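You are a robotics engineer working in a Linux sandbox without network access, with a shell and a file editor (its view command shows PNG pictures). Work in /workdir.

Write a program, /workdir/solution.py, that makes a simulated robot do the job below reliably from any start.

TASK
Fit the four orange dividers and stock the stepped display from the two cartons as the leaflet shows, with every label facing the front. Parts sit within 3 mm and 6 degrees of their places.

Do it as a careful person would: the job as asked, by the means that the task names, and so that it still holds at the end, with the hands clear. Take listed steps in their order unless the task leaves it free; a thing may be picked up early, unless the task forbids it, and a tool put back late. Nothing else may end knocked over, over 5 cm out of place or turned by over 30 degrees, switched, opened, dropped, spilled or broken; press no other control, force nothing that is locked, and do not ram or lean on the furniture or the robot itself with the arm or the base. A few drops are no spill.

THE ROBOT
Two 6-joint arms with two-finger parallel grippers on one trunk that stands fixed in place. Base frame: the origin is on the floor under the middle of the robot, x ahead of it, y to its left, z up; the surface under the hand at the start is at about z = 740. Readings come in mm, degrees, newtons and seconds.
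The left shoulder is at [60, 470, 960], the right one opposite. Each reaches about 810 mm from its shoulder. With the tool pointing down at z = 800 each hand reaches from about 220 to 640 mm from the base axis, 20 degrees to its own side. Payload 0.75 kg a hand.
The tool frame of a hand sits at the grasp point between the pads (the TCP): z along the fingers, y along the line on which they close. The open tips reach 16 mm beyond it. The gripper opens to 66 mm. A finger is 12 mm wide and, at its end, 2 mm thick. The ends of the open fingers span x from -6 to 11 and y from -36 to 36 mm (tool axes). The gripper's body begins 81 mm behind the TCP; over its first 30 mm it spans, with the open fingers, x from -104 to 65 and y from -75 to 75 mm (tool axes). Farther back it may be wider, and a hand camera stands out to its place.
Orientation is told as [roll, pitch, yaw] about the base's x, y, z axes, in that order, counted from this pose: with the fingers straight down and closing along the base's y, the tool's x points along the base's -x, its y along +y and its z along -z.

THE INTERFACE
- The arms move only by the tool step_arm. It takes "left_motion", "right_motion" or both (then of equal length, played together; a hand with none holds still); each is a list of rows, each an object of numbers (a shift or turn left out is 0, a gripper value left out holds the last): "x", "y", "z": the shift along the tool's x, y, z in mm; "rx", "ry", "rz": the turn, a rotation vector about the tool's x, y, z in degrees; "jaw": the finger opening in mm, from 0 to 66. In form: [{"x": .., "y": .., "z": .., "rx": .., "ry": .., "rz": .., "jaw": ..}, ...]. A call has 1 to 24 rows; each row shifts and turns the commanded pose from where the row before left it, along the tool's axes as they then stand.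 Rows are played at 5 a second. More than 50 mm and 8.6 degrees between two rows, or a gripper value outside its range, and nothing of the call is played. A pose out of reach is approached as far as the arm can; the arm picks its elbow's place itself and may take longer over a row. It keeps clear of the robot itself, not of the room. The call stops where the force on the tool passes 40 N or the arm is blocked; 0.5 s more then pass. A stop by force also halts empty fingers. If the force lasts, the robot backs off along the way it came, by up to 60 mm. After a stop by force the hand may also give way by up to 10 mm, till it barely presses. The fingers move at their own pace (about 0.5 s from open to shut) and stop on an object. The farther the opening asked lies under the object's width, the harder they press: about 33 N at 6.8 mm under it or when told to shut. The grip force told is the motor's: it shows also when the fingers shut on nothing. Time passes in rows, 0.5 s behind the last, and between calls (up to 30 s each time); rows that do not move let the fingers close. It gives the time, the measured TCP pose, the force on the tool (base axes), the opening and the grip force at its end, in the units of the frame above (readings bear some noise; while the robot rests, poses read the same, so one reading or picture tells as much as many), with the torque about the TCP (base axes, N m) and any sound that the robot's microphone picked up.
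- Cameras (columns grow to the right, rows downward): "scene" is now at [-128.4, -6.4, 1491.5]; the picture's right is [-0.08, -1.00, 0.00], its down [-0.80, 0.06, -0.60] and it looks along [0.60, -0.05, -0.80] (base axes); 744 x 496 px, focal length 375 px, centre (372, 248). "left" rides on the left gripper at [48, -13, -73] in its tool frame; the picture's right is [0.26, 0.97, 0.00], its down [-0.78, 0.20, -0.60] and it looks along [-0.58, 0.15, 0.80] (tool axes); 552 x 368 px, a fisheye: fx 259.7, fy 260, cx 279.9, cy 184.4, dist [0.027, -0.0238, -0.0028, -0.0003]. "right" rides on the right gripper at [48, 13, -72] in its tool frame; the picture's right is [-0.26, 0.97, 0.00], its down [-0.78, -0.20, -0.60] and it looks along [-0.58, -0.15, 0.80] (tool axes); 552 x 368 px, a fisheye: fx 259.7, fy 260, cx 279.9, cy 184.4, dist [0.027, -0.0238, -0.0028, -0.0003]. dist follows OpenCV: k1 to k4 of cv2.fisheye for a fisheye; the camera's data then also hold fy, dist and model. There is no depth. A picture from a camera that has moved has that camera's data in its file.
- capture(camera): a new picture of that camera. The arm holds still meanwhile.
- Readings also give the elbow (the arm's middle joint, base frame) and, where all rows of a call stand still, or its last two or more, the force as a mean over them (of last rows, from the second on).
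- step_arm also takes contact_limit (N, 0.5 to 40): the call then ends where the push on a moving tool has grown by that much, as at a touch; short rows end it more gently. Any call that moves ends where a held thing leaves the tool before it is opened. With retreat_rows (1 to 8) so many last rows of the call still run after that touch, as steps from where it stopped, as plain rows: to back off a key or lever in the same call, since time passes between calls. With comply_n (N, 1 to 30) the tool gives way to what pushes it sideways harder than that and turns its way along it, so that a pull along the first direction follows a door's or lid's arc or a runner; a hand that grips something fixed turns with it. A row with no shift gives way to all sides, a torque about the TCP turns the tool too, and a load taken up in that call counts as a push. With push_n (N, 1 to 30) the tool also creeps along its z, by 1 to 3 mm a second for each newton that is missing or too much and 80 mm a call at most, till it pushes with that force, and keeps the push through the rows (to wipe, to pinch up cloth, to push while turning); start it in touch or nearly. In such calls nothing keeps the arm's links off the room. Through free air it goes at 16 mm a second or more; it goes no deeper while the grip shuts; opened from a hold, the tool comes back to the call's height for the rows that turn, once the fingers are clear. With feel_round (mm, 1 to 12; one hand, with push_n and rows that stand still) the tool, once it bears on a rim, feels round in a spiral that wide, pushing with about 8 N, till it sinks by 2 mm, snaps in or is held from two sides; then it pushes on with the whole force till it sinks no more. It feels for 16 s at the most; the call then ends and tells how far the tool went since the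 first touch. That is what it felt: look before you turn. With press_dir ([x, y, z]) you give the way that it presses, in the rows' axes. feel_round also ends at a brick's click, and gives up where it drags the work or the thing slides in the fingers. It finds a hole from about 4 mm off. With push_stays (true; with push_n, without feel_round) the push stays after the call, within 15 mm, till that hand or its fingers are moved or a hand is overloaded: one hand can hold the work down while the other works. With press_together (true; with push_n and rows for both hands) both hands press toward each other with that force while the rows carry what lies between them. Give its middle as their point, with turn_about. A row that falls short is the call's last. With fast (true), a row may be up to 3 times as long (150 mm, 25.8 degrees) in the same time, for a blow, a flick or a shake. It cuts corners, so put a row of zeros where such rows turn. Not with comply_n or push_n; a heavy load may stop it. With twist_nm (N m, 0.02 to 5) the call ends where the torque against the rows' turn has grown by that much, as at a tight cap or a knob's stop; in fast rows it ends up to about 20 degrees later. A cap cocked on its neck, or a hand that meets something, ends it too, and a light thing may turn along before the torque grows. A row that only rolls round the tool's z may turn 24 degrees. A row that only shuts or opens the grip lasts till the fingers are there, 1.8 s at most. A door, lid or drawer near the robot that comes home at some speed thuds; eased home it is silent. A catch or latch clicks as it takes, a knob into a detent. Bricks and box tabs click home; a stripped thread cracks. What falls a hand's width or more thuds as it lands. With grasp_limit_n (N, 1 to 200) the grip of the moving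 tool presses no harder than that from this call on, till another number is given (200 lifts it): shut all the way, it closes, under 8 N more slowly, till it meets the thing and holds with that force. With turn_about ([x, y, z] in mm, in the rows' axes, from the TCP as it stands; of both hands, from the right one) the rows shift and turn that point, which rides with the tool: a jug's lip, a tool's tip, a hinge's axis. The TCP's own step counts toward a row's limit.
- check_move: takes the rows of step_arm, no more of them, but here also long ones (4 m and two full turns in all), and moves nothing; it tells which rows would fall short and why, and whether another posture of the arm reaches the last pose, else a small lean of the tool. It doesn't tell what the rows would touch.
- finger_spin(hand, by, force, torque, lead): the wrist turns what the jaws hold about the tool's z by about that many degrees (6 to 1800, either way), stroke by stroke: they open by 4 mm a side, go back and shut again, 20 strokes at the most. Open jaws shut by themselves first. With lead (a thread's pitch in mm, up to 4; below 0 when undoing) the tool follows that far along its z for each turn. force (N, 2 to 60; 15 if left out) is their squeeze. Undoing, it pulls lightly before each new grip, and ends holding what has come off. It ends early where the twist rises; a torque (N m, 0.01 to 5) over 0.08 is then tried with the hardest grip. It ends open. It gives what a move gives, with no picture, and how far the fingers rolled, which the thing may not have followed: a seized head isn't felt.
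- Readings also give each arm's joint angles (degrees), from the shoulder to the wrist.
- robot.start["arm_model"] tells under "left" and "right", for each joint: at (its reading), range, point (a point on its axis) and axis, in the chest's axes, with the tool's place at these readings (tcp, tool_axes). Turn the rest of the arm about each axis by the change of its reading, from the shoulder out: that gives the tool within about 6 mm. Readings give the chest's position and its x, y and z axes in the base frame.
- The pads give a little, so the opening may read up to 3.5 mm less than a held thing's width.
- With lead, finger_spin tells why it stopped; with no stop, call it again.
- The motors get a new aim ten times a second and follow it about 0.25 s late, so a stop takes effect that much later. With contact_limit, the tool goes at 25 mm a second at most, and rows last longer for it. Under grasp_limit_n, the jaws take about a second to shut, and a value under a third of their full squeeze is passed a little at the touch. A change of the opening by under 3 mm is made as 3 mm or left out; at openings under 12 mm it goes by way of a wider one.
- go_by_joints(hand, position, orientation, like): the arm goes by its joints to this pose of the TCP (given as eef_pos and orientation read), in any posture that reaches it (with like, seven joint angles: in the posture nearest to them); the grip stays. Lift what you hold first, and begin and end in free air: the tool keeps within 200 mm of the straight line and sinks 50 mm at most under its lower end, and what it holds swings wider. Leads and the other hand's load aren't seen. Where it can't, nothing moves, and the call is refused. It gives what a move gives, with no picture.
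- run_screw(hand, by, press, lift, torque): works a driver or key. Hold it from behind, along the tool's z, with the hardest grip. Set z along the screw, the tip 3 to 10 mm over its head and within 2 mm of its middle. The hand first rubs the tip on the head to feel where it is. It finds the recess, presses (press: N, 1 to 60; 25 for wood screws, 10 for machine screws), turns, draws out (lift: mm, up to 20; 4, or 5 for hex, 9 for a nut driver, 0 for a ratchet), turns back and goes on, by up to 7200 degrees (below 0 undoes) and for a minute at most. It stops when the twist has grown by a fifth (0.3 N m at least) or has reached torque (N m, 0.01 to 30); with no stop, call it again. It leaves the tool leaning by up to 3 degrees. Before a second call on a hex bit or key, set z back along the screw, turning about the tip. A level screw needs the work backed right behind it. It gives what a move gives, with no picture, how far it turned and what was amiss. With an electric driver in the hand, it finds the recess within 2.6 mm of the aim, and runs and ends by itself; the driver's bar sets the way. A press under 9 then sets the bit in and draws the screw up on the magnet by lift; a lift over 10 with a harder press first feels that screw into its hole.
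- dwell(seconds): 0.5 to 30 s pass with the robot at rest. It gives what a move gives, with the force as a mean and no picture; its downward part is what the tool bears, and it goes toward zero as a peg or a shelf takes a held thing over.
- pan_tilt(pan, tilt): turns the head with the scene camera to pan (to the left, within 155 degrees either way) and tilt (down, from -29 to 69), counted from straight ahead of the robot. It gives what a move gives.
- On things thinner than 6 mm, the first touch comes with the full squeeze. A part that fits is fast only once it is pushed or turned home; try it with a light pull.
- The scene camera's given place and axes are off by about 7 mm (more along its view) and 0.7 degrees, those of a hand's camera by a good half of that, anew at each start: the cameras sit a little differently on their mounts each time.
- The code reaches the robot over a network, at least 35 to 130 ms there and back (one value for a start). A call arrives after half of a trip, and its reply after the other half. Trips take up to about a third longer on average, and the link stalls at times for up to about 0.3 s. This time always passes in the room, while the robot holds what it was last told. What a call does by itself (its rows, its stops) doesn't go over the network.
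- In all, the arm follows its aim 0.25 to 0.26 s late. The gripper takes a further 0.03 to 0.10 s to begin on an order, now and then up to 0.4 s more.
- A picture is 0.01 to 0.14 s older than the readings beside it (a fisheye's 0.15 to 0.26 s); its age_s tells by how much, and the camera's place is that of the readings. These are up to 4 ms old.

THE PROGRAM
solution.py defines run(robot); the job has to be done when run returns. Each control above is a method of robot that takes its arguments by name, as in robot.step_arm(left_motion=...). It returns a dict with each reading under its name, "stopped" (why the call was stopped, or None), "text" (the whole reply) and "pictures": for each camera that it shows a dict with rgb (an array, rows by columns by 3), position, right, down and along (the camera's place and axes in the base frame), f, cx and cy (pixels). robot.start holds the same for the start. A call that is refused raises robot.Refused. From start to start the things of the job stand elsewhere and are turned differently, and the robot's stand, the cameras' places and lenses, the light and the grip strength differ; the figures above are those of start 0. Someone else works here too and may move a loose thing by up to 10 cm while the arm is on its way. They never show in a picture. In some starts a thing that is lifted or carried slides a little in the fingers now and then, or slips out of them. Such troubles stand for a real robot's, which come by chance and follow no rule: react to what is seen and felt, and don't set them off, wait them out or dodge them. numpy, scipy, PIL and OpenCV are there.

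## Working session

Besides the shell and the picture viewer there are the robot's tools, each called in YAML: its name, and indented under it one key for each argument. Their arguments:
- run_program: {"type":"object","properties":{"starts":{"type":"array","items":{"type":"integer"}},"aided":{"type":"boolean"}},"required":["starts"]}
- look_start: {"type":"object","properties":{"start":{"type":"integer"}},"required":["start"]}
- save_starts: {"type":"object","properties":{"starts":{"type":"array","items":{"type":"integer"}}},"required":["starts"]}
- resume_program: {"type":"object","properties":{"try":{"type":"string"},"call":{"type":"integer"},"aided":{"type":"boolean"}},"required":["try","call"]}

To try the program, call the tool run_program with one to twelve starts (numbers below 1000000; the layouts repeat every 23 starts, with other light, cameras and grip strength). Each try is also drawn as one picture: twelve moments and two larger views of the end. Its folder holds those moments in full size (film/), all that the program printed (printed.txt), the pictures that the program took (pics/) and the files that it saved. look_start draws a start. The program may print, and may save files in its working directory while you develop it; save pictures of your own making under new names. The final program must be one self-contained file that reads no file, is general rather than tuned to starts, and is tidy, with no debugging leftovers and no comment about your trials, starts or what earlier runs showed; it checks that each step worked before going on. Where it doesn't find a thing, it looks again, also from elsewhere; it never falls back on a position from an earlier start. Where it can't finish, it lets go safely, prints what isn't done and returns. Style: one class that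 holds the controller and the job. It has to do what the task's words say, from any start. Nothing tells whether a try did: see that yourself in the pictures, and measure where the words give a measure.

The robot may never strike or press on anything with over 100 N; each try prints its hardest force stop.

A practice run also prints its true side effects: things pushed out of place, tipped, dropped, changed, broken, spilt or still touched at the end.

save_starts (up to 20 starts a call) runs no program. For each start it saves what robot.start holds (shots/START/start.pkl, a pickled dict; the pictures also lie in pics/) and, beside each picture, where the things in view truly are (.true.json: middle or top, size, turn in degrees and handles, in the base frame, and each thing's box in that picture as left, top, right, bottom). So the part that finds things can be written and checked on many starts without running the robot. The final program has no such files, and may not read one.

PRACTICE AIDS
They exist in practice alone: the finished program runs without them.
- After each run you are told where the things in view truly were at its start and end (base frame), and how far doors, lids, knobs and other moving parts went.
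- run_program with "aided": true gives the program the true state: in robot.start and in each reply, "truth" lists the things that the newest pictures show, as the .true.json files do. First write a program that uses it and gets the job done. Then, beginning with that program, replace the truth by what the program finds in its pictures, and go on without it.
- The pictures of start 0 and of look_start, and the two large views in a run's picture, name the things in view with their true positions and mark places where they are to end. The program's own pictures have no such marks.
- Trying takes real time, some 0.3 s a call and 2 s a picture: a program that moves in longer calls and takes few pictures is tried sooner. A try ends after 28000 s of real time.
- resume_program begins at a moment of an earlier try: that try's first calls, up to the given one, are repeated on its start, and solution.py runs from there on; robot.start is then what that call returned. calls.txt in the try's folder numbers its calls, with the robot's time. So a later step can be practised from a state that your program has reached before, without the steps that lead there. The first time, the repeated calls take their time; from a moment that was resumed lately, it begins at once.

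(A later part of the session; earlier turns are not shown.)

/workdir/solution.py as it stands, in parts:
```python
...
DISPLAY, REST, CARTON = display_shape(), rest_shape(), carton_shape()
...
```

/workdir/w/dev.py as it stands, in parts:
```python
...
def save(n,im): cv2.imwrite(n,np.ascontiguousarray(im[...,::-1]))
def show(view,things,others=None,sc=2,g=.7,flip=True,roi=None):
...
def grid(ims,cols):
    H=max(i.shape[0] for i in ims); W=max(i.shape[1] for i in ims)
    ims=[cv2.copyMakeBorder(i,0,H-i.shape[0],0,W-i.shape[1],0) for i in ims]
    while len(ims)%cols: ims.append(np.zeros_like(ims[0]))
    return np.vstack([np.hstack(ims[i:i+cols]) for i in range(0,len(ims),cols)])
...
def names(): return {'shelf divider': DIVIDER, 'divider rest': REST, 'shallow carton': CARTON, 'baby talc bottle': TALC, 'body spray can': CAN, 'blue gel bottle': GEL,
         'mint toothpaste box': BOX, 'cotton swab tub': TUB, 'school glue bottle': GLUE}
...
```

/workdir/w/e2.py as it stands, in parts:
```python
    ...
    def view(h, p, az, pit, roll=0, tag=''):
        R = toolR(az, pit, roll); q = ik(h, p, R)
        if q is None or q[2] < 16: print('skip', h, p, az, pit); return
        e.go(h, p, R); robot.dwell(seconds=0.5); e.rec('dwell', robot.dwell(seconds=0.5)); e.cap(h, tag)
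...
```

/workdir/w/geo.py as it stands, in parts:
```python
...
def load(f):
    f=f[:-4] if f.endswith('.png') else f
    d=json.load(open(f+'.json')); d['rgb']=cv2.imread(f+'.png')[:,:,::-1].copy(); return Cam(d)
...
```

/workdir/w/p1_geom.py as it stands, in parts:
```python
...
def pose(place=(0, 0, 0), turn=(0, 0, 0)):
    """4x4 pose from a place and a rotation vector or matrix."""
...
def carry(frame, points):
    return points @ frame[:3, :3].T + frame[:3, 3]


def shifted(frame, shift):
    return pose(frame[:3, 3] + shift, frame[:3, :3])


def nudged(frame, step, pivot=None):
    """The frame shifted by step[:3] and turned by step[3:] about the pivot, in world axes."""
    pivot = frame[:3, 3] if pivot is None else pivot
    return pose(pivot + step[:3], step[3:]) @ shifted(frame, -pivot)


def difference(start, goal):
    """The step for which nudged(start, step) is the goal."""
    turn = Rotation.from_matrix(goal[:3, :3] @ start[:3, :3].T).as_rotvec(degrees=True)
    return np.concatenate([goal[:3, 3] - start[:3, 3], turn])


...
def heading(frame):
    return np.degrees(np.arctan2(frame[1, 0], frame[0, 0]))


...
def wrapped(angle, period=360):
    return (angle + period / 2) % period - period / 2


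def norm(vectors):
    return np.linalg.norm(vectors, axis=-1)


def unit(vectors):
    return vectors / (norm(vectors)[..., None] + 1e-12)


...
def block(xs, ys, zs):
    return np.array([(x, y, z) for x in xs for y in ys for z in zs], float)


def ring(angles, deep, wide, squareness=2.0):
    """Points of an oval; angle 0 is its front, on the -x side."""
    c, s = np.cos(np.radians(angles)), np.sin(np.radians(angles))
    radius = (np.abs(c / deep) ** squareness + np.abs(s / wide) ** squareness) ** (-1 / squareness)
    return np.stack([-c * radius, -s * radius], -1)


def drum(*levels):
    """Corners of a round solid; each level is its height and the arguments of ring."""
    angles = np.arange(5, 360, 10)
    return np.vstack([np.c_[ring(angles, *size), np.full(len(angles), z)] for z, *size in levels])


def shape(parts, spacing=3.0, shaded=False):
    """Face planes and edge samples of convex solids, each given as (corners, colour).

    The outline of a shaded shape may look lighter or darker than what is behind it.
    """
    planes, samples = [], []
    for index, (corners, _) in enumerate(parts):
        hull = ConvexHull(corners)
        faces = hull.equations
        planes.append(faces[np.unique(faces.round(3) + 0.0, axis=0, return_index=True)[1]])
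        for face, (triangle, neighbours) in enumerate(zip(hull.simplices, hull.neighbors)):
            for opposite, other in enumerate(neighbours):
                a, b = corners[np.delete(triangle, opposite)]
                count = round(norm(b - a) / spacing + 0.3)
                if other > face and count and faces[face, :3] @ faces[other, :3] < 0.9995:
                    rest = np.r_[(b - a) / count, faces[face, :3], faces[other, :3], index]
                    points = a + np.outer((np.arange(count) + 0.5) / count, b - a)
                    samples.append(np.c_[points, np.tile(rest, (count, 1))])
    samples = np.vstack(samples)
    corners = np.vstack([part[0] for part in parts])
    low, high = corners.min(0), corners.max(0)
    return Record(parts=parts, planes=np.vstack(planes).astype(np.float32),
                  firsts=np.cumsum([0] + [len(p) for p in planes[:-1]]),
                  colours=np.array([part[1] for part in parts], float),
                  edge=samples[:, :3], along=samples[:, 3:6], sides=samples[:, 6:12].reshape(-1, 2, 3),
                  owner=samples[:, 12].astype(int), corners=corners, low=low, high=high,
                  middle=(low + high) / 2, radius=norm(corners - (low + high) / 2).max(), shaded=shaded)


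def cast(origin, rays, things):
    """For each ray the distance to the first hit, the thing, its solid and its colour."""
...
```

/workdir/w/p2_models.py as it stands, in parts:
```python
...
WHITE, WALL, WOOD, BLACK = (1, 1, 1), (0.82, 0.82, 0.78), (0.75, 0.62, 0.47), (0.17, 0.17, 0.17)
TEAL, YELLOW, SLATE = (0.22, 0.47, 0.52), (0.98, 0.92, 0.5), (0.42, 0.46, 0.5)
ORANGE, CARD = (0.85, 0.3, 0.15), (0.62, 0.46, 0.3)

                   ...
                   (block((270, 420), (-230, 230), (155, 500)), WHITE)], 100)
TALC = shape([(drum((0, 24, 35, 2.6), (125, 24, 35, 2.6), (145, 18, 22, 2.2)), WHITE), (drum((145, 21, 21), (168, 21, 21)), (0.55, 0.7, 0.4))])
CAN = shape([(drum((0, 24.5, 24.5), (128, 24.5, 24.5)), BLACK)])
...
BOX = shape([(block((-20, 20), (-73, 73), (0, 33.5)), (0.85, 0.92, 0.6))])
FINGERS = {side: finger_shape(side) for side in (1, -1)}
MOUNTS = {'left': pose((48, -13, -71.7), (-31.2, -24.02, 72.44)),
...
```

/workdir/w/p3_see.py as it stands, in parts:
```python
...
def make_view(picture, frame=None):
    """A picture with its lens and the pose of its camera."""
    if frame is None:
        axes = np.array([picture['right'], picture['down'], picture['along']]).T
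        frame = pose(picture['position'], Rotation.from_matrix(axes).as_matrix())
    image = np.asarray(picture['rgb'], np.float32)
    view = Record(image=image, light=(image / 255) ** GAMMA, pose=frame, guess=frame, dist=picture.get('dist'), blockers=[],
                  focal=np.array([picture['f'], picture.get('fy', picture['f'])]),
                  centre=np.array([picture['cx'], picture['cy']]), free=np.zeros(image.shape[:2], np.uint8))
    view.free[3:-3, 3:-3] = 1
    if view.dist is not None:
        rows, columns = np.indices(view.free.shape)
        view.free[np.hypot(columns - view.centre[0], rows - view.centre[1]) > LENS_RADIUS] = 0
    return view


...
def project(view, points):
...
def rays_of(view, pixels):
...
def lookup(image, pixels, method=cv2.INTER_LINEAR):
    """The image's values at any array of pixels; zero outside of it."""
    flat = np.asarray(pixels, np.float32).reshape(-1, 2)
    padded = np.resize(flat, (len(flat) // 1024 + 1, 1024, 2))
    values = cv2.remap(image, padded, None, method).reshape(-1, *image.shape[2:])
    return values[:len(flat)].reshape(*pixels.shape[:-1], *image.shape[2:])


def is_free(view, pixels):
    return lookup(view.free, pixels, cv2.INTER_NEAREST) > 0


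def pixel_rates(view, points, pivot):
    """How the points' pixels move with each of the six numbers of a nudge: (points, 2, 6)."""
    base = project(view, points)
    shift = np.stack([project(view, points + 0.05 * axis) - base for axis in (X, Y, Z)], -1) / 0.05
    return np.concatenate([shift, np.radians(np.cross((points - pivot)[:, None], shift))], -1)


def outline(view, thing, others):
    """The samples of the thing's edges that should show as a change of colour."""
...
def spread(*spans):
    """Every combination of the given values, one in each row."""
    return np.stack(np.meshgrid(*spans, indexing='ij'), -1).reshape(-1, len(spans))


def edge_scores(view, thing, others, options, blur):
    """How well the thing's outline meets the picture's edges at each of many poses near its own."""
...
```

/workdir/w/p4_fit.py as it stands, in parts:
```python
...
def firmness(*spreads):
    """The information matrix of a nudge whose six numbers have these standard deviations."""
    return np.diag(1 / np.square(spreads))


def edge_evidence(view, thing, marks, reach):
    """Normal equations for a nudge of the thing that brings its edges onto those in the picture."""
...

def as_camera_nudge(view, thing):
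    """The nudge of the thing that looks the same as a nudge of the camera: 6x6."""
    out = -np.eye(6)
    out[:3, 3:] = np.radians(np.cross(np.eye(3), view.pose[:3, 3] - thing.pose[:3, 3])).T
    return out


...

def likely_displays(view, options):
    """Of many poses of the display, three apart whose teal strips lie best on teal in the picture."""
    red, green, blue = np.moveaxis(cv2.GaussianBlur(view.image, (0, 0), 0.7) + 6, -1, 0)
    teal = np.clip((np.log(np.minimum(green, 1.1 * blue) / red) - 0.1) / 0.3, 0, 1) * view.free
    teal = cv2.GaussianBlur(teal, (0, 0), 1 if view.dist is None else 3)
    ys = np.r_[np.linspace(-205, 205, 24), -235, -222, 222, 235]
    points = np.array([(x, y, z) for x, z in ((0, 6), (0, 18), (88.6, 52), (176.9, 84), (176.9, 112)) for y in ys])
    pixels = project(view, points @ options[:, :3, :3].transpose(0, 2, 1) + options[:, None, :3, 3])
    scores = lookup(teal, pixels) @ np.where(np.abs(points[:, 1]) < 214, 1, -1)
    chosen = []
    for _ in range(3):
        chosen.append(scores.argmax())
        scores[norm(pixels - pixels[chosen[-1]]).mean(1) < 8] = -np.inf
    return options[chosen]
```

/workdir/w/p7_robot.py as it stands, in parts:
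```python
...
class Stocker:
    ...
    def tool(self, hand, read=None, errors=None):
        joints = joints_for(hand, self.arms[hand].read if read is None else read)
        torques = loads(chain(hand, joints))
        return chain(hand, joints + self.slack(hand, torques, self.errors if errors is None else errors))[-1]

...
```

```bash
cd /workdir/w; export OMP_NUM_THREADS=1 OPENBLAS_NUM_THREADS=1; python3 - <<'E'
s=open('p2_models.py').read()
a=s.index("TALC = shape"); b=s.index("FINGERS = ")
s=s[:a]+'''TALC = shape([(drum((3, 20, 34, 3.1), (6, 23.9, 35, 3.1), (125.3, 23.9, 35, 3.1), (140.2, 15.5, 22.9, 2.7)), PALE),
              (drum((140.2, 20, 20), (146.3, 20, 20)), SAGE), (drum((146.3, 22.1, 22.1), (166.6, 22.1, 22.1)), SAGE)], 2.5, True)
CAN = shape([(drum((2, 24.4, 24.4), (127.7, 24.4, 24.4)), BLACK)], 2.5, True)
GEL = shape([(drum((3, 25.9, 25.9), (91.9, 25.9, 25.9), (115.5, 12.7, 12.7)), BLUE),
             (drum((115.5, 12, 12), (119.3, 12, 12)), PALE), (drum((119.3, 14.9, 14.9), (136.1, 14.9, 14.9)), PALE)], 2.5, True)
TUB = shape([(drum((3, 25.6, 25.6), (6, 27.7, 27.7), (54.5, 27.7, 27.7), (68.2, 22.1, 22.1)), PALE),
             (drum((68.2, 23, 23), (73.9, 23, 23)), PALE), (drum((73.9, 25.5, 25.5), (85.5, 25.5, 25.5)), PALE)], 2.5, True)
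GLUE = shape([(drum((2.2, 15, 19.2), (5, 16.2, 21.6), (64, 16.2, 21.6), (75.2, 8.9, 8.9)), PALE),
              (drum((75.2, 9.7, 9.7), (91.1, 9.7, 9.7)), PALE),
              (drum((91.1, 7.9, 7.9), (96.5, 6.5, 6.5), (108.9, 2.3, 2.3)), PALE)], 2.5, True)
BOX = shape([(block((-19.9, 19.9), (-72.8, 72.8), (0, 4.3)), CARD), (block((-19.9, 19.9), (-72.8, 72.8), (4.3, 34)), MINT)], 2.5, True)
'''+s[b:]
s=s.replace("ORANGE, CARD = (0.85, 0.3, 0.15), (0.62, 0.46, 0.3)","ORANGE, CARD, PALE = (0.85, 0.3, 0.15), (0.62, 0.46, 0.3), (0.93, 0.91, 0.9)\nSAGE, BLUE, MINT = (0.5, 0.63, 0.38), (0.4, 0.7, 0.95), (0.85, 0.92, 0.6)")
s+='''

def wrapper(size, angles, heights):
    """The points of a label that is wrapped round an oval, about one to the millimetre."""
    count = round(np.radians(angles[1] - angles[0]) * (size[0] + size[1]) / 2)
    line = ring(np.linspace(*angles, count), *size)
    return np.array([np.c_[line, np.full(count, z)] for z in range(heights[1], heights[0], -1)])


def panel(corner, down, rows):
    """The points of a flat label as wide as the toothpaste box."""
    return corner - Y * np.arange(142)[:, None] + down * np.arange(rows)[:, None, None]


LABEL_POINTS = ((TALC, wrapper((23.9, 35, 3.1), (-62, 62), (6, 116))), (CAN, wrapper((24.4, 24.4), (-110, 110), (5, 85))),
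                (GEL, wrapper((25.9, 25.9), (-100, 100), (5, 68))), (TUB, wrapper((27.7, 27.7), (-180, 178), (6, 54))),
                (GLUE, wrapper((16.2, 21.6), (-85, 85), (5, 52))),
                (BOX, panel((18.5, 70.5, 34), -X, 38)), (BOX, panel((-19.9, 70.5, 32.5), -Z, 30)))
'''
open('p2_models.py','w').write(s)
s=open('p3_see.py').read()
s=s.replace("""    view.free[3:-3, 3:-3] = 1
""","""    view.free[3:-3, 3:-3] = 1
    view.grey = np.log(cv2.GaussianBlur(image.mean(2), (0, 0), 0.6) + 15)
""")
s+='''

def depth_map(view, things):
    """The distance to the nearest of the things at or beside every fourth pixel."""
    height, width = view.free.shape
    pixels = spread(np.arange(0, height + 3, 4), np.arange(0, width + 3, 4))[:, ::-1]
    depth = cast(view.pose[:3, 3], rays_of(view, pixels), things)[0].reshape((height + 6) // 4, -1)
    return cv2.erode(np.minimum(depth, 1e4).astype(np.float32), np.ones((3, 3)))


def label_in_view(view, frame, label, depth):
    """The label's points, their pixels and how well each is seen."""
    points = carry(frame, label.points)
    pixels, sight = project(view, points), view.pose[:3, 3] - points
    facing = (label.normals @ frame[:3, :3].T * unit(sight)).sum(-1)
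    clear = is_free(view, pixels) & (lookup(depth, pixels / 4, cv2.INTER_NEAREST) > norm(sight) - 3)
    return points, pixels, (np.clip((facing - 0.2) / 0.25, 0, 1) * clear).astype(np.float32)


def band(layers, weight, blur):
    """The layers without their grain and without their shading."""
    stack = np.dstack([layers * weight[..., None], weight + 1e-4]).astype(np.float32)
    fine, broad = (cv2.GaussianBlur(stack, (0, 0), sigma) for sigma in (blur, 3.5 + blur))
    return fine[..., :-1] / fine[..., -1:] - broad[..., :-1] / broad[..., -1:]
'''
open('p3_see.py','w').write(s)
E
cat > tex.py <<'E'
from dev import *
V,TH=pickle.load(open('prod.pkl','rb'))
for v in V:
    v.image=v.image.astype(np.float32); v.grey=np.log(cv2.GaussianBlur(v.image.mean(2),(0,0),.5)+15)
    for t in v.things: t.shape=names()[t.name]
def label(P): return Record(points=P,normals=unit(np.cross(np.gradient(P,axis=0),np.gradient(P,axis=1))))
out=[]; sheets=[]
for form,P in LABEL_POINTS:
    lab=label(P); S=[]
    for v in V:
        for t in v.things:
            if t.shape is not form or t.group!=v.group or norm(t.pose[:3,3]-v.pose[:3,3])>300: continue
            d=depth_map(v,[o for o in v.things if o is not t]+v.blockers+v.room); pts,px,w=label_in_view(v,t.pose,lab,d)
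            if w.sum()<200: continue
            res=np.minimum(norm(np.gradient(px,axis=0)),norm(np.gradient(px,axis=1))); S.append((lookup(v.grey,px),w*np.minimum(res,2.2)**3,w,lookup(v.image,px)))
    S.sort(key=lambda s:-s[1].sum()); print(len(S),P.shape)
    out.append(np.hstack([np.clip((s[3]/np.percentile(s[3],99))**.7*255,0,255)*(s[2][...,None]>0) for s in S[:1900//2//P.shape[1]]]).astype(np.uint8))
save('a.png',cv2.resize(np.vstack([cv2.copyMakeBorder(o,0,2,0,950-o.shape[1],0) for o in out]),None,fx=2,fy=2,interpolation=cv2.INTER_CUBIC))
E
python3 tex.py
```

```text
38 (110, 64, 3)
46 (80, 94, 3)
19 (63, 90, 3)
43 (48, 173, 3)
14 (47, 56, 3)
37 (38, 142, 3)
18 (30, 142, 3)
```

View /workdir/w/a.png

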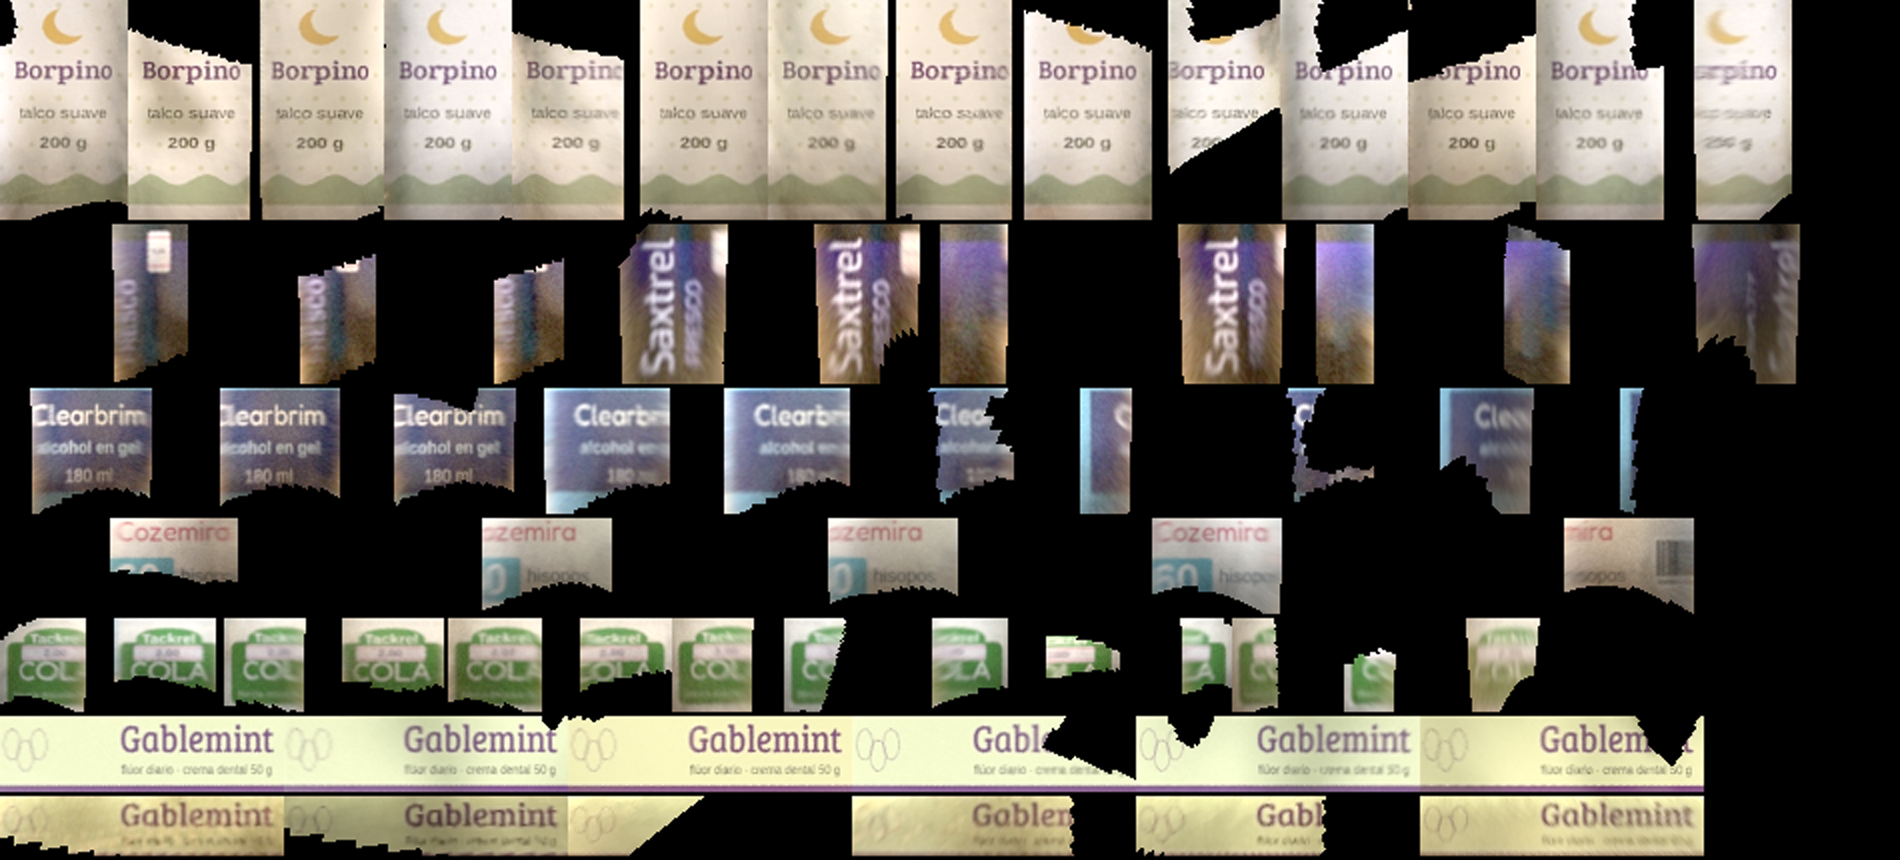

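```bash
cd /workdir/w; export OMP_NUM_THREADS=1 OPENBLAS_NUM_THREADS=1; sed -i 's/(-62, 62), (6, 116))/(-58, 58), (6, 120))/; s/(-100, 100), (5, 68))/(-95, 95), (6, 76))/; s/(-110, 110), (5, 85))/(-75, 55), (7, 83))/; s/(-180, 178), (6, 54))/(-85, 150), (8, 56))/; s/(-85, 85), (5, 52))/(-80, 80), (6, 52))/' p2_models.py; cat > tex.py <<'E'
from dev import *
import textwrap
def label(P): return Record(points=P,normals=unit(np.cross(np.gradient(P,axis=0),np.gradient(P,axis=1))))
def mblur(x,w,s): return cv2.GaussianBlur((x*w).astype(np.float32),(0,0),s)/(cv2.GaussianBlur(w.astype(np.float32),(0,0),s)+1e-4)
def mosaic(S):
    S=sorted(S,key=lambda s:-s[1].sum()); W=sum(s[1] for s in S)
    M=sum((s[0]-np.average(s[0],weights=s[2]))*s[1] for s in S)/(W+1e-3)
    for it in range(8):
        M=sum((s[0]-mblur(s[0]-M,s[2],5))*s[1] for s in S)/(W+1e-3)
    ok=(W>.3).astype(np.float32); M=np.where(ok>0,M,mblur(M,ok,3)); M=M-.9*cv2.GaussianBlur(M,(0,0),9)
    return np.clip(128+(M-np.median(M))/np.percentile(abs(M-np.median(M)),99)*100,0,255).astype(np.uint8)
def pack(ims,q=28):
    H=max(i.shape[0] for i in ims); sheet=np.vstack([cv2.copyMakeBorder(i,0,0,0,144-i.shape[1],cv2.BORDER_CONSTANT,value=128) for i in ims])
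    b=cv2.imencode('.webp',sheet,[cv2.IMWRITE_WEBP_QUALITY,q])[1].tobytes(); print(len(b),'bytes')
    open('p2_sheet.py','w').write('# The labels one below the other, a pixel to each of their points, as a WebP picture.\nLABEL_SHEET = """\n'+'\n'.join(textwrap.wrap(base64.b64encode(b).decode(),120))+'"""\n')
    back=cv2.imdecode(np.frombuffer(b,np.uint8),0); save('a.png',cv2.resize(np.dstack([np.hstack([sheet,back])]*3),None,fx=3,fy=3,interpolation=cv2.INTER_CUBIC))
def sample(v,frame,lab,d,k=1):
    pts,px,w=label_in_view(v,frame,lab,d)
    if w.sum()<200: return []
    res=np.minimum(norm(np.gradient(px,axis=0)),norm(np.gradient(px,axis=1))); return [(lookup(v.grey,px),k*w*np.minimum(res,2.2)**3,w)]
if __name__=='__main__':
    V,TH=pickle.load(open('prod.pkl','rb'))
    for v in V:
        v.image=v.image.astype(np.float32); v.grey=np.log(cv2.GaussianBlur(v.image.mean(2),(0,0),.5)+15)
        for t in v.things: t.shape=names()[t.name]
    out=[]
    for form,P in LABEL_POINTS:
        lab=label(P); S=[]
        for v in V:
            for t in v.things:
                if t.shape is not form or t.group!=v.group or norm(t.pose[:3,3]-v.pose[:3,3])>300: continue
                S+=sample(v,t.pose,lab,depth_map(v,[o for o in v.things if o is not t]+v.blockers+v.room))
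        out.append(mosaic(S))
    pack(out)
E
python3 tex.py
```

```text
2244 bytes
```

View /workdir/w/a.png

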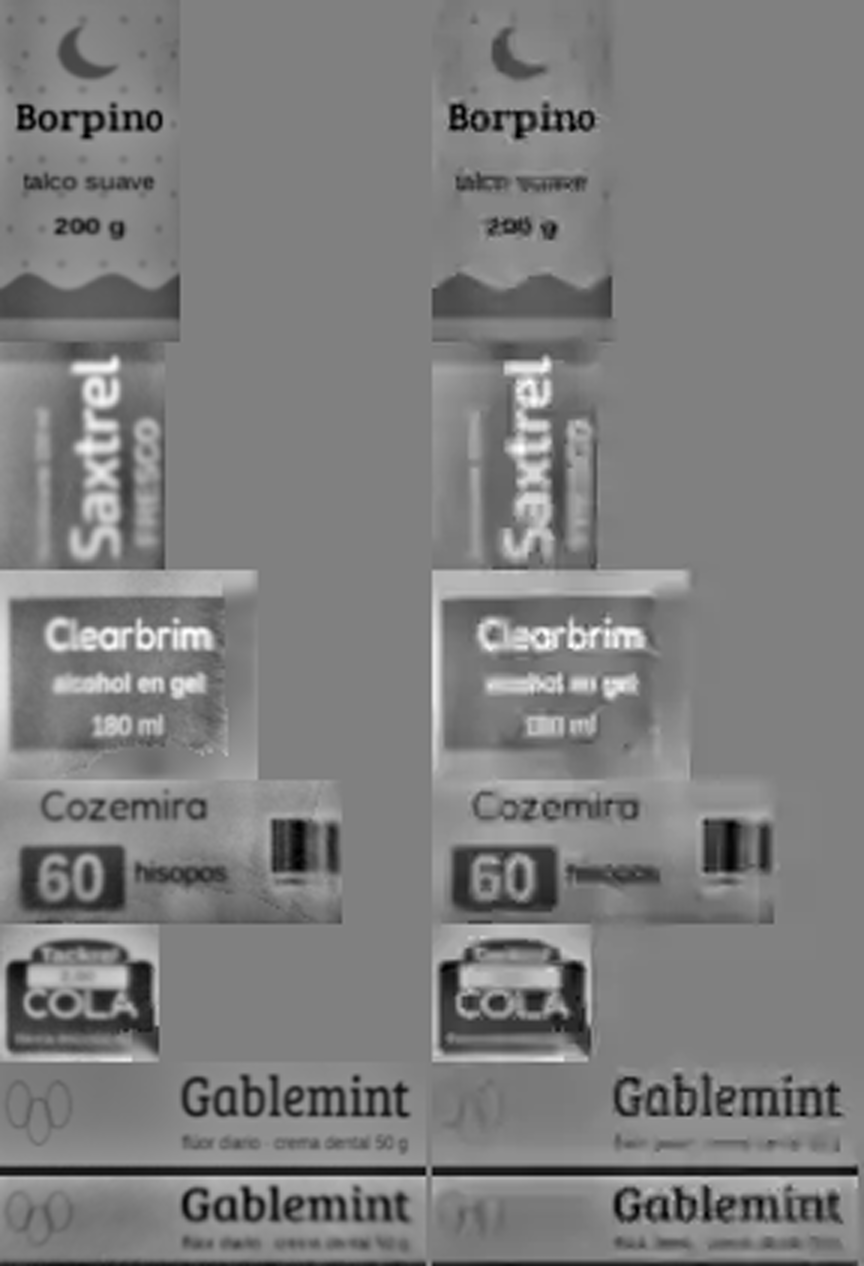

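```bash
cd /workdir/w; export OMP_NUM_THREADS=1 OPENBLAS_NUM_THREADS=1; sed -i 's/def pack(ims,q=28)/def pack(ims,q=55)/' tex.py; python3 tex.py; cat > p2_tail.py <<'E'


def attach_labels():
    sheet = cv2.imdecode(np.frombuffer(base64.b64decode(LABEL_SHEET), np.uint8), cv2.IMREAD_GRAYSCALE)
    for form, points in LABEL_POINTS:
        rows, columns = points.shape[:2]
        normals = unit(np.cross(np.gradient(points, axis=0), np.gradient(points, axis=1)))
        form.labels.append(Record(points=points, normals=normals, ink=sheet[:rows, :columns] / 255))
        sheet = sheet[rows:]


attach_labels()
E
sed -i 's/shaded=shaded)$/shaded=shaded, labels=[])/' p1_geom.py
python3 - <<'E'
s=open('p4_fit.py').read()
a=s.index("def as_camera_nudge"); b=s.index("def likely_displays")
s=s[:a]+'''def likeness(ink, seen, weight):
    """The correlation of a label with what is seen of it, and the ratio of their strengths."""
    ink_power, seen_power = (weight * ink ** 2).sum() + 1e-6, (weight * seen ** 2).sum() + 1e-6
    return (weight * ink * seen).sum() / np.sqrt(ink_power * seen_power), np.sqrt(seen_power / ink_power), ink_power


def label_score(view, frame, form, depth, blur=1.3):
    """How surely the labels show at this pose: correlation, less for a scrap of a label."""
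    best = 0
    for label in form.labels:
        _, pixels, weight = label_in_view(view, frame, label, depth)
        if weight.sum() > 150:
            ink, seen = np.moveaxis(band(np.dstack([label.ink, lookup(view.grey, pixels)]), weight, blur), -1, 0)
            correlation, _, power = likeness(ink, seen, weight)
            best = max(best, correlation * power / (power + 1))
    return best


def label_evidence(view, thing, depth, reach):
    """Normal equations for a nudge of the thing that brings its labels onto those in the picture."""
    matrix, vector, blur = np.zeros((6, 6)), np.zeros(6), max(0.8, reach / 4)
    for label in thing.shape.labels:
        points, pixels, weight = label_in_view(view, thing.pose, label, depth)
        if weight.sum() < 150:
            continue
        slope = np.dstack([lookup(view.grey, pixels + step) - lookup(view.grey, pixels - step) for step in np.eye(2) / 2])
        rates = pixel_rates(view, points.reshape(-1, 3), thing.pose[:3, 3]).reshape(*slope.shape, 6)
        layers = np.dstack([label.ink, lookup(view.grey, pixels), np.einsum('hwk,hwkj->hwj', slope, rates)])
        layers, weight = band(layers, weight, blur).reshape(-1, 8), weight.ravel()
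        correlation, gain, _ = likeness(layers[:, 0], layers[:, 1], weight)
        if correlation > 0.35:
            misses, rates = gain * layers[:, 0] - layers[:, 1], layers[:, 2:]
            noise = np.average(misses ** 2, weights=weight)
            weight = weight / (1 + misses ** 2 / (9 * noise)) / (noise * 250 * blur ** 2)
            matrix += rates.T @ (rates * weight[:, None])
            vector += rates.T @ (weight * misses)
    return matrix, vector


def as_camera_nudge(view, thing):
    """The nudge of the thing that looks the same as a nudge of the camera: 6x6."""
    out = -np.eye(6)
    out[:3, 3:] = np.radians(np.cross(np.eye(3), view.pose[:3, 3] - thing.pose[:3, 3])).T
    return out


def around(thing, view, scenery):
    return [other for other in scenery + view.blockers if other is not thing]


def fit(views, shown, loose, scenery, reaches, labels=True):
    """Moves the cameras and the loose things until the shown things match the pictures.

    Each of them is tied to its .guess by its .firm. The shown things get a .match from 0 to 1.
    """
    movers = views + loose
    pairs = [Record(view=view, thing=thing, link=np.zeros((6, len(movers), 6))) for thing in shown for view in views]
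    for pair in pairs:
        pair.others = around(pair.thing, pair.view, scenery)
        pair.depth = depth_map(pair.view, pair.others) if labels and pair.thing.shape.labels else None
    for turn, reach in enumerate(reaches):
        matrix, vector = np.zeros((6 * len(movers),) * 2), np.zeros(6 * len(movers))
        for thing in shown:
            thing.agreed = thing.seen = 0
        for pair in pairs:
            view, thing = pair.view, pair.thing
            if turn == 0 or reach != reaches[turn - 1] or thing.shape.shaded:
                pair.marks = outline(view, thing, pair.others)
            if not len(pair.marks.index):
                continue
            normal, right, agreed, seen = edge_evidence(view, thing, pair.marks, reach)
            thing.agreed, thing.seen = thing.agreed + agreed, thing.seen + seen
            if pair.depth is not None:
                more = label_evidence(view, thing, pair.depth, reach)
                normal, right = normal + more[0], right + more[1]
            link = np.hstack([as_camera_nudge(view, thing) * (mover is view) + np.eye(6) * (mover is thing)
                              for mover in movers])
            matrix += link.T @ normal @ link
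            vector += link.T @ right
        spans = [slice(6 * place, 6 * place + 6) for place in range(len(movers))]
        for mover, span in zip(movers, spans):
            mover.evidence = matrix[span, span].copy()
            matrix[span, span] += mover.firm
            vector[span] += mover.firm @ difference(mover.pose, mover.guess)
        doubt = np.linalg.inv(matrix)
        for mover, span in zip(movers, spans):
            mover.pose, mover.doubt = nudged(mover.pose, doubt[span] @ vector), doubt[span, span]
    for thing in shown:
        thing.match = thing.agreed / (thing.seen + 20)


def turned(frame, angle):
    return frame @ pose(turn=Z * angle)


def locate(view, thing, scenery, span, turns):
    """Finds a standing thing within span of where it is thought to be; turns are the headings to try for its label."""
    others = around(thing, view, scenery)
    shifts = spread(*[np.linspace(-span, span, 17)] * 2, (-2, 0, 2))
    options = np.array([shifted(thing.pose, shift) for shift in shifts])
    thing.pose = options[edge_scores(view, thing, others, options, 2.5).argmax()]
    thing.guess = shifted(thing.pose, Z * (thing.guess[2, 3] - thing.pose[2, 3]))
    thing.firm = firmness(5, 5, 1.5, 0.2, 0.2, 15)
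    fit([view], [thing], [thing], scenery, (7, 7, 5, 4, 3), labels=False)
    depth = depth_map(view, others)
    if thing.shape.labels:
        turn = max(turns, key=lambda turn: label_score(view, turned(thing.pose, turn), thing.shape, depth, 1.8))
        thing.pose, thing.guess = turned(thing.pose, turn), turned(thing.guess, turn)
    fit([view], [thing], [thing], scenery, (6, 6, 4, 3, 3, 2, 2))
    thing.label = label_score(view, thing.pose, thing.shape, depth)


'''+s[b:]
s=s.replace("Record(view=view, thing=thing, link=np.zeros((6, len(movers), 6)))","Record(view=view, thing=thing)")
open('p4_fit.py','w').write(s)
E
cat > t.py <<'E'
from dev import *
V,TH=pickle.load(open('prod.pkl','rb')); rng=np.random.default_rng(1)
for v in V:
    v.image=v.image.astype(np.float32); v.light=(v.image/255)**GAMMA; v.grey=np.log(cv2.GaussianBlur(v.image.mean(2),(0,0),.6)+15)
    for t in v.things: t.shape=names()[t.name]
    v.room[0].shape=FURNITURE; v.room[1].shape=DISPLAY
for v in V[int(sys.argv[1])::2]:
    t=min([t for t in v.things if t.name==v.tag],key=lambda t:norm(t.pose[:3,3]-v.tool[:3,3])); true=t.pose; v.guess=v.pose; v.firm=firmness(.1,.1,.1,.02,.02,.02)
    t.pose=t.guess=nudged(true,np.r_[rng.uniform(-9,9,2),rng.normal()*1.5,0,0,rng.normal()*3 if t.shape is BOX else rng.uniform(-180,180)]); t0=time.time()
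    locate(v,t,v.things+v.room,14,(0,180) if t.shape is BOX else range(0,360,4))
    az=np.degrees(np.arctan2(*(true[:2,3]-v.pose[:2,3])[::-1]))
    print(v.tag[:10],'rel %4d'%wrapped(heading(true)-az),'d %3d'%norm(true[:3,3]-v.pose[:3,3]),difference(true,t.pose)[[0,1,2,5]],np.sqrt(np.diag(t.doubt))[[0,1,2,5]],'m %.2f seen %4d lab %.2f t %.1f'%(t.match,t.seen,t.label,time.time()-t0)); t.pose=true
E
python3 t.py 0 > o.txt & python3 t.py 1 > o1.txt; wait; sort o.txt o1.txt
```

```text
3230 bytes
baby talc  rel    3 d 191 [  5.57  11.22   0.9  -77.03] [0.65 0.9  0.51 1.17] m 0.14 seen  633 lab 0.19 t 0.4
baby talc  rel   33 d 207 [-0.21 -0.08  0.15 -0.2 ] [0.28 0.21 0.18 0.33] m 0.42 seen  718 lab 0.88 t 0.3
baby talc  rel   40 d 191 [-0.18  0.12  0.    0.2 ] [0.27 0.21 0.14 0.23] m 0.65 seen  725 lab 0.91 t 0.3
baby talc  rel   45 d 176 [-0.07 -0.02  0.11  0.1 ] [0.33 0.19 0.18 0.33] m 0.58 seen  482 lab 0.87 t 0.3
baby talc  rel   68 d 191 [-0.05  0.12  0.08  0.21] [0.27 0.31 0.18 0.36] m 0.62 seen  726 lab 0.74 t 0.4
baby talc  rel   71 d 211 [ 0.16  0.07 -0.03 13.77] [0.55 0.53 0.15 2.76] m 0.57 seen  305 lab 0.00 t 0.2
baby talc  rel   74 d 177 [-0.09  0.01 -0.01 -0.13] [0.52 0.25 0.24 0.38] m 0.60 seen  654 lab 0.54 t 0.3
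baby talc  rel  -25 d 191 [-0.03 -0.02 -0.14  0.13] [0.28 0.25 0.14 0.24] m 0.63 seen  700 lab 0.90 t 0.4
baby talc  rel  -56 d 192 [  9.39  -7.11   0.45 -16.41] [2.99 0.68 1.28 2.32] m 0.53 seen  284 lab 0.15 t 0.3
baby talc  rel  -60 d 187 [ 0.13  0.06  0.03 -0.2 ] [0.33 0.27 0.17 0.4 ] m 0.61 seen  685 lab 0.82 t 0.3
baby talc  rel  -73 d 188 [ 0.01 -0.    0.01 -0.17] [0.48 0.22 0.21 0.39] m 0.66 seen  649 lab 0.53 t 0.3
baby talc  rel -104 d 216 [  -1.53   -1.07   -0.44 -179.05] [1.19 0.96 0.49 1.01] m 0.72 seen  444 lab 0.13 t 0.4
blue gel b rel   -1 d 164 [-0.88 -2.02  0.86 -0.53] [0.28 0.54 0.23 0.7 ] m 0.23 seen  596 lab 0.91 t 0.3
blue gel b rel   24 d 215 [ 0.91  5.18 -1.27  4.03] [0.39 1.14 0.33 1.08] m 0.22 seen  416 lab 0.87 t 0.3
blue gel b rel   25 d 213 [-0.06 -0.65  0.04  1.55] [0.37 0.73 0.2  0.98] m 0.29 seen  412 lab 0.90 t 0.3
blue gel b rel   56 d 219 [-0.34 -0.13  0.24 -0.06] [0.32 0.25 0.3  0.85] m 0.48 seen  530 lab 0.85 t 0.3
blue gel b rel   57 d 225 [-0.14 -0.06 -0.05  0.45] [0.35 0.3  0.35 0.87] m 0.52 seen  460 lab 0.87 t 0.3
blue gel b rel  -11 d 163 [ 0.59  0.11 -0.15 -1.48] [0.36 0.52 0.2  0.7 ] m 0.14 seen  507 lab 0.92 t 0.3
body spray rel   46 d 218 [  10.55   10.97   -0.19 -111.62] [ 0.76  0.69  0.72 11.5 ] m 0.15 seen  460 lab 0.24 t 0.3
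body spray rel   48 d 218 [-4.24 -1.23  2.03 -4.22] [0.59 0.3  0.41 1.73] m 0.27 seen  470 lab 0.37 t 0.3
body spray rel   74 d 220 [  0.15   0.03  -0.13 -79.74] [0.48 0.37 0.29 1.68] m 0.46 seen  443 lab 0.48 t 0.2
body spray rel   79 d 220 [  0.26  -0.02  -0.08 -36.49] [0.38 0.32 0.26 1.69] m 0.58 seen  478 lab 0.46 t 0.2
body spray rel  -25 d 212 [-5.03  0.88  0.85 -4.88] [ 0.72  0.46  0.55 12.71] m 0.13 seen  465 lab 0.42 t 0.2
body spray rel  -26 d 218 [-0.12 -0.03  0.01 -0.26] [0.36 0.27 0.25 0.6 ] m 0.53 seen  450 lab 0.90 t 0.2
body spray rel  -40 d 221 [ -1.13  -0.27   0.67 144.65] [ 1.18  0.5   0.51 11.91] m 0.49 seen  319 lab 0.00 t 0.2
body spray rel  -40 d 222 [ -0.7   -0.17   0.42 153.15] [0.84 0.46 0.38 9.51] m 0.51 seen  306 lab 0.00 t 0.2
body spray rel  -41 d 221 [   0.17    0.1    -0.01 -139.21] [0.68 0.48 0.32 9.31] m 0.58 seen  305 lab 0.00 t 0.2
body spray rel  -93 d 196 [ 7.78  4.82 -0.92 -9.52] [0.92 0.71 0.48 3.11] m 0.32 seen  396 lab 0.46 t 0.2
body spray rel  103 d 253 [  0.29  -0.48  -0.05 179.26] [0.45 0.53 0.35 1.33] m 0.57 seen  400 lab 0.75 t 0.2
body spray rel  112 d 222 [  5.06  -4.15   0.52 173.24] [1.15 0.78 0.25 1.99] m 0.34 seen  442 lab 0.58 t 0.3
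cotton swa rel    0 d 150 [-0.6  -0.3  -0.12 -0.38] [0.44 0.32 0.19 0.76] m 0.49 seen  348 lab 0.84 t 0.3
cotton swa rel    0 d 195 [ 0.14 -0.26  0.11 -0.41] [0.25 0.42 0.27 0.57] m 0.48 seen  411 lab 0.87 t 0.3
cotton swa rel    2 d 164 [ 0.59  0.58  0.18 -0.69] [0.47 0.6  0.2  0.95] m 0.41 seen  310 lab 0.82 t 0.3
cotton swa rel   -4 d 169 [-0.43  0.35 -0.05  0.11] [0.44 0.36 0.18 0.66] m 0.43 seen  377 lab 0.83 t 0.3
cotton swa rel   36 d 177 [-0.13 -0.05  0.14 -0.02] [0.22 0.35 0.23 0.47] m 0.45 seen  460 lab 0.87 t 0.4
cotton swa rel   52 d 173 [ 10.27   8.32   0.04 -45.2 ] [ 1.24  0.44  0.29 13.71] m 0.26 seen  342 lab 0.21 t 0.3
cotton swa rel   74 d 168 [-1.32  1.45 -0.44  0.05] [0.64 0.52 0.24 1.32] m 0.45 seen  279 lab 0.74 t 0.3
cotton swa rel  -14 d 163 [-18.66  -7.32   0.3   40.45] [0.33 1.07 0.47 1.87] m 0.15 seen  308 lab 0.52 t 0.3
cotton swa rel  -36 d 200 [ 0.02 -0.12  0.06 -0.02] [0.32 0.29 0.32 0.91] m 0.54 seen  408 lab 0.75 t 0.3
cotton swa rel  -39 d 148 [-4.3  -7.35  0.99 43.72] [0.39 0.75 0.54 2.08] m 0.18 seen  357 lab 0.48 t 0.3
cotton swa rel  -49 d 195 [ 0.37  0.07 -0.15  0.38] [0.38 0.26 0.3  0.86] m 0.45 seen  404 lab 0.76 t 0.3
cotton swa rel  -67 d 194 [-0.03 -0.14  0.02 -0.05] [0.36 0.23 0.29 1.01] m 0.57 seen  422 lab 0.71 t 0.3
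mint tooth rel   28 d 172 [ 0.09 -0.3   0.25 -0.04] [0.17 0.15 0.2  0.09] m 0.54 seen  778 lab 0.96 t 0.3
mint tooth rel   31 d 177 [-0.1  -0.27  0.22 -0.04] [0.14 0.19 0.2  0.09] m 0.51 seen  757 lab 0.96 t 0.3
mint tooth rel   56 d 192 [-0.1  -0.23  0.23  0.04] [0.16 0.19 0.29 0.08] m 0.74 seen  454 lab 0.95 t 0.2
mint tooth rel   58 d 190 [ 0.09 -0.29  0.14  0.03] [0.16 0.17 0.28 0.06] m 0.71 seen  496 lab 0.96 t 0.2
mint tooth rel  -13 d 179 [ 3.95  8.46 -0.73 -0.02] [0.32 0.27 0.41 0.21] m 0.86 seen  353 lab 0.85 t 0.2
mint tooth rel  -21 d 174 [ 3.06 -9.37 -0.59  0.03] [0.26 0.26 0.4  0.18] m 0.80 seen  424 lab 0.83 t 0.2
mint tooth rel  -50 d 173 [ 0.12  0.11 -0.11  0.06] [0.18 0.16 0.22 0.09] m 0.76 seen  544 lab 0.96 t 0.2
mint tooth rel  -51 d 190 [ 0.05 -0.11  0.12  0.09] [0.15 0.15 0.25 0.07] m 0.70 seen  581 lab 0.96 t 0.2
mint tooth rel  -52 d 193 [-0.04 -0.08  0.04  0.09] [0.16 0.15 0.25 0.07] m 0.73 seen  566 lab 0.96 t 0.2
mint tooth rel  -53 d 210 [0.   0.19 0.09 0.02] [0.21 0.19 0.28 0.08] m 0.62 seen  456 lab 0.96 t 0.2
mint tooth rel  -60 d 176 [0.02 0.03 0.24 0.03] [0.15 0.18 0.21 0.08] m 0.61 seen  562 lab 0.96 t 0.2
mint tooth rel  -61 d 215 [-0.17  0.35  0.16 -0.  ] [0.17 0.26 0.32 0.09] m 0.67 seen  467 lab 0.96 t 0.2
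school glu rel    6 d 160 [-0.72  0.21  0.04  0.58] [0.64 0.51 0.21 1.12] m 0.30 seen  338 lab 0.91 t 0.2
school glu rel   -1 d 176 [ 2.46 -5.45  1.08 -1.46] [ 1.03  2.31  0.52 12.55] m 0.25 seen  314 lab 0.43 t 0.2
school glu rel   26 d 190 [  -9.12  -12.25    0.5  -138.86] [0.3  1.68 0.73 5.05] m 0.21 seen  368 lab 0.21 t 0.3
school glu rel   46 d 172 [-0.06 -0.13  0.23  0.08] [0.25 0.6  0.33 0.73] m 0.44 seen  397 lab 0.91 t 0.2
school glu rel  -31 d 172 [0.01 0.85 0.14 0.31] [0.81 0.55 0.26 1.12] m 0.42 seen  314 lab 0.90 t 0.2
school glu rel  -52 d 183 [ 18.49   8.34  -0.17 -45.95] [1.79 0.87 0.79 9.94] m 0.12 seen  290 lab 0.05 t 0.2
```

```bash
cd /workdir/w; export OMP_NUM_THREADS=1 OPENBLAS_NUM_THREADS=1; cat > t2.py <<'E'
from dev import *
V,TH=pickle.load(open('prod.pkl','rb')); rng=np.random.default_rng(1); ims=[]
for v in V:
    v.image=v.image.astype(np.float32); v.light=(v.image/255)**GAMMA; v.grey=np.log(cv2.GaussianBlur(v.image.mean(2),(0,0),.6)+15)
    for t in v.things: t.shape=names()[t.name]
    v.room[0].shape=FURNITURE; v.room[1].shape=DISPLAY
for v in V:
    t=min([t for t in v.things if t.name==v.tag],key=lambda t:norm(t.pose[:3,3]-v.tool[:3,3])); true=t.pose; v.guess=v.pose
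    o=around(t,v,v.things+v.room); sh=spread(*[np.linspace(-20,20,41)]*2,(0,))
    sc=edge_scores(v,t,o,np.array([shifted(true,d) for d in sh]),2.5)
    d=sh[sc.argmax()]; m=outline(v,t,o); e=edge_evidence(v,t,m,2)
    print(v.tag[:10],d,sc.max().round(2),sc[len(sc)//2].round(2),(e[2]/(e[3]+20)).round(2))
    if norm(d)>2.5 or e[2]/(e[3]+20)<.3:
        im=show(v,[t],v.things+v.room+v.blockers,sc=1.2,roi=(100,0,452,368)); h=cv2.resize((np.clip(sc.reshape(41,41),0,1)*255).astype(np.uint8),None,fx=3,fy=3,interpolation=0); im[:123,:123]=h[...,None]; ims.append(im)
save('a.png',grid(ims[:12],4))
E
python3 t2.py | sort | awk '{printf "%s | ", $0} NR%3==0{print ""}'
```

```text
baby talc  [ 1. -2.  0.] 0.65 0.62 0.59 | baby talc  [ 2. -1.  0.] 0.61 0.6 0.62 | baby talc  [ 2. -1.  0.] 0.63 0.62 0.65 | 
baby talc  [-1.  1.  0.] 0.66 0.63 0.66 | baby talc  [-1. -4.  0.] 0.33 0.28 0.65 | baby talc  [-2. -3.  0.] 0.44 0.39 0.59 | 
baby talc  [0. 0. 0.] 0.55 0.55 0.56 | baby talc  [0. 0. 0.] 0.61 0.61 0.51 | baby talc  [0. 0. 0.] 0.64 0.64 0.39 | 
baby talc  [0. 0. 0.] 0.66 0.66 0.66 | baby talc  [0. 0. 0.] 0.7 0.7 0.57 | baby talc  [1. 6. 0.] 0.51 0.4 0.62 | 
blue gel b [ -5. -10.   0.] 0.32 0.27 0.3 | blue gel b [-3. -9.  0.] 0.35 0.34 0.35 | blue gel b [0. 3. 0.] 0.29 0.28 0.42 | 
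blue gel b [0. 6. 0.] 0.21 0.17 0.23 | blue gel b [1. 0. 0.] 0.72 0.7 0.5 | blue gel b [2. 1. 0.] 0.77 0.73 0.52 | 
body spray [ 1. -1.  0.] 0.86 0.84 0.55 | body spray [ 1. -3.  0.] 0.78 0.76 0.54 | body spray [ 2. -1.  0.] 0.74 0.74 0.55 | 
body spray [ 4. -5.  0.] 0.61 0.51 0.34 | body spray [1. 1. 0.] 0.64 0.63 0.56 | body spray [14. 13.  0.] 0.54 0.3 0.34 | 
body spray [2. 0. 0.] 0.72 0.7 0.5 | body spray [2. 0. 0.] 0.73 0.72 0.53 | body spray [2. 1. 0.] 0.65 0.64 0.57 | 
body spray [2. 1. 0.] 0.68 0.67 0.57 | body spray [3. 1. 0.] 0.76 0.74 0.47 | body spray [3. 3. 0.] 0.78 0.76 0.56 | 
cotton swa [ -6. -16.   0.] 0.25 0.06 0.43 | cotton swa [ 0. -1.  0.] 0.84 0.82 0.49 | cotton swa [ 0. -3.  0.] 0.63 0.54 0.42 | 
cotton swa [-2.  1.  0.] 0.71 0.71 0.44 | cotton swa [-2.  3.  0.] 0.56 0.52 0.36 | cotton swa [-5. -4.  0.] 0.2 0.09 0.43 | 
cotton swa [-9. -5.  0.] 0.43 0.3 0.42 | cotton swa [0. 0. 0.] 0.84 0.84 0.5 | cotton swa [0. 0. 0.] 0.91 0.91 0.53 | 
cotton swa [1. 0. 0.] 0.85 0.84 0.55 | cotton swa [17.  9.  0.] 0.56 0.45 0.4 | cotton swa [2. 1. 0.] 0.43 0.39 0.41 | 
mint tooth [-1.  0.  0.] 0.91 0.89 0.7 | mint tooth [-1.  0.  0.] 0.94 0.93 0.79 | mint tooth [-1.  0.  0.] 0.96 0.95 0.77 | 
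mint tooth [-1.  3.  0.] 0.86 0.84 0.72 | mint tooth [0. 0. 0.] 0.45 0.45 0.54 | mint tooth [0. 0. 0.] 0.65 0.65 0.58 | 
mint tooth [0. 0. 0.] 0.88 0.88 0.7 | mint tooth [0. 0. 0.] 0.9 0.9 0.72 | mint tooth [0. 0. 0.] 0.92 0.92 0.66 | 
mint tooth [0. 1. 0.] 0.94 0.94 0.74 | mint tooth [1. 0. 0.] 0.58 0.58 0.6 | mint tooth [1. 1. 0.] 0.53 0.53 0.52 | 
school glu [  3. -10.   0.] 0.2 0.17 0.43 | school glu [-1.  0.  0.] 0.29 0.27 0.4 | school glu [-1.  1.  0.] 0.42 0.42 0.15 | 
school glu [-5.  4.  0.] 0.33 0.3 0.25 | school glu [-9. -9.  0.] 0.26 0.02 0.29 | school glu [18.  6.  0.] 0.39 0.36 0.22 | 
```

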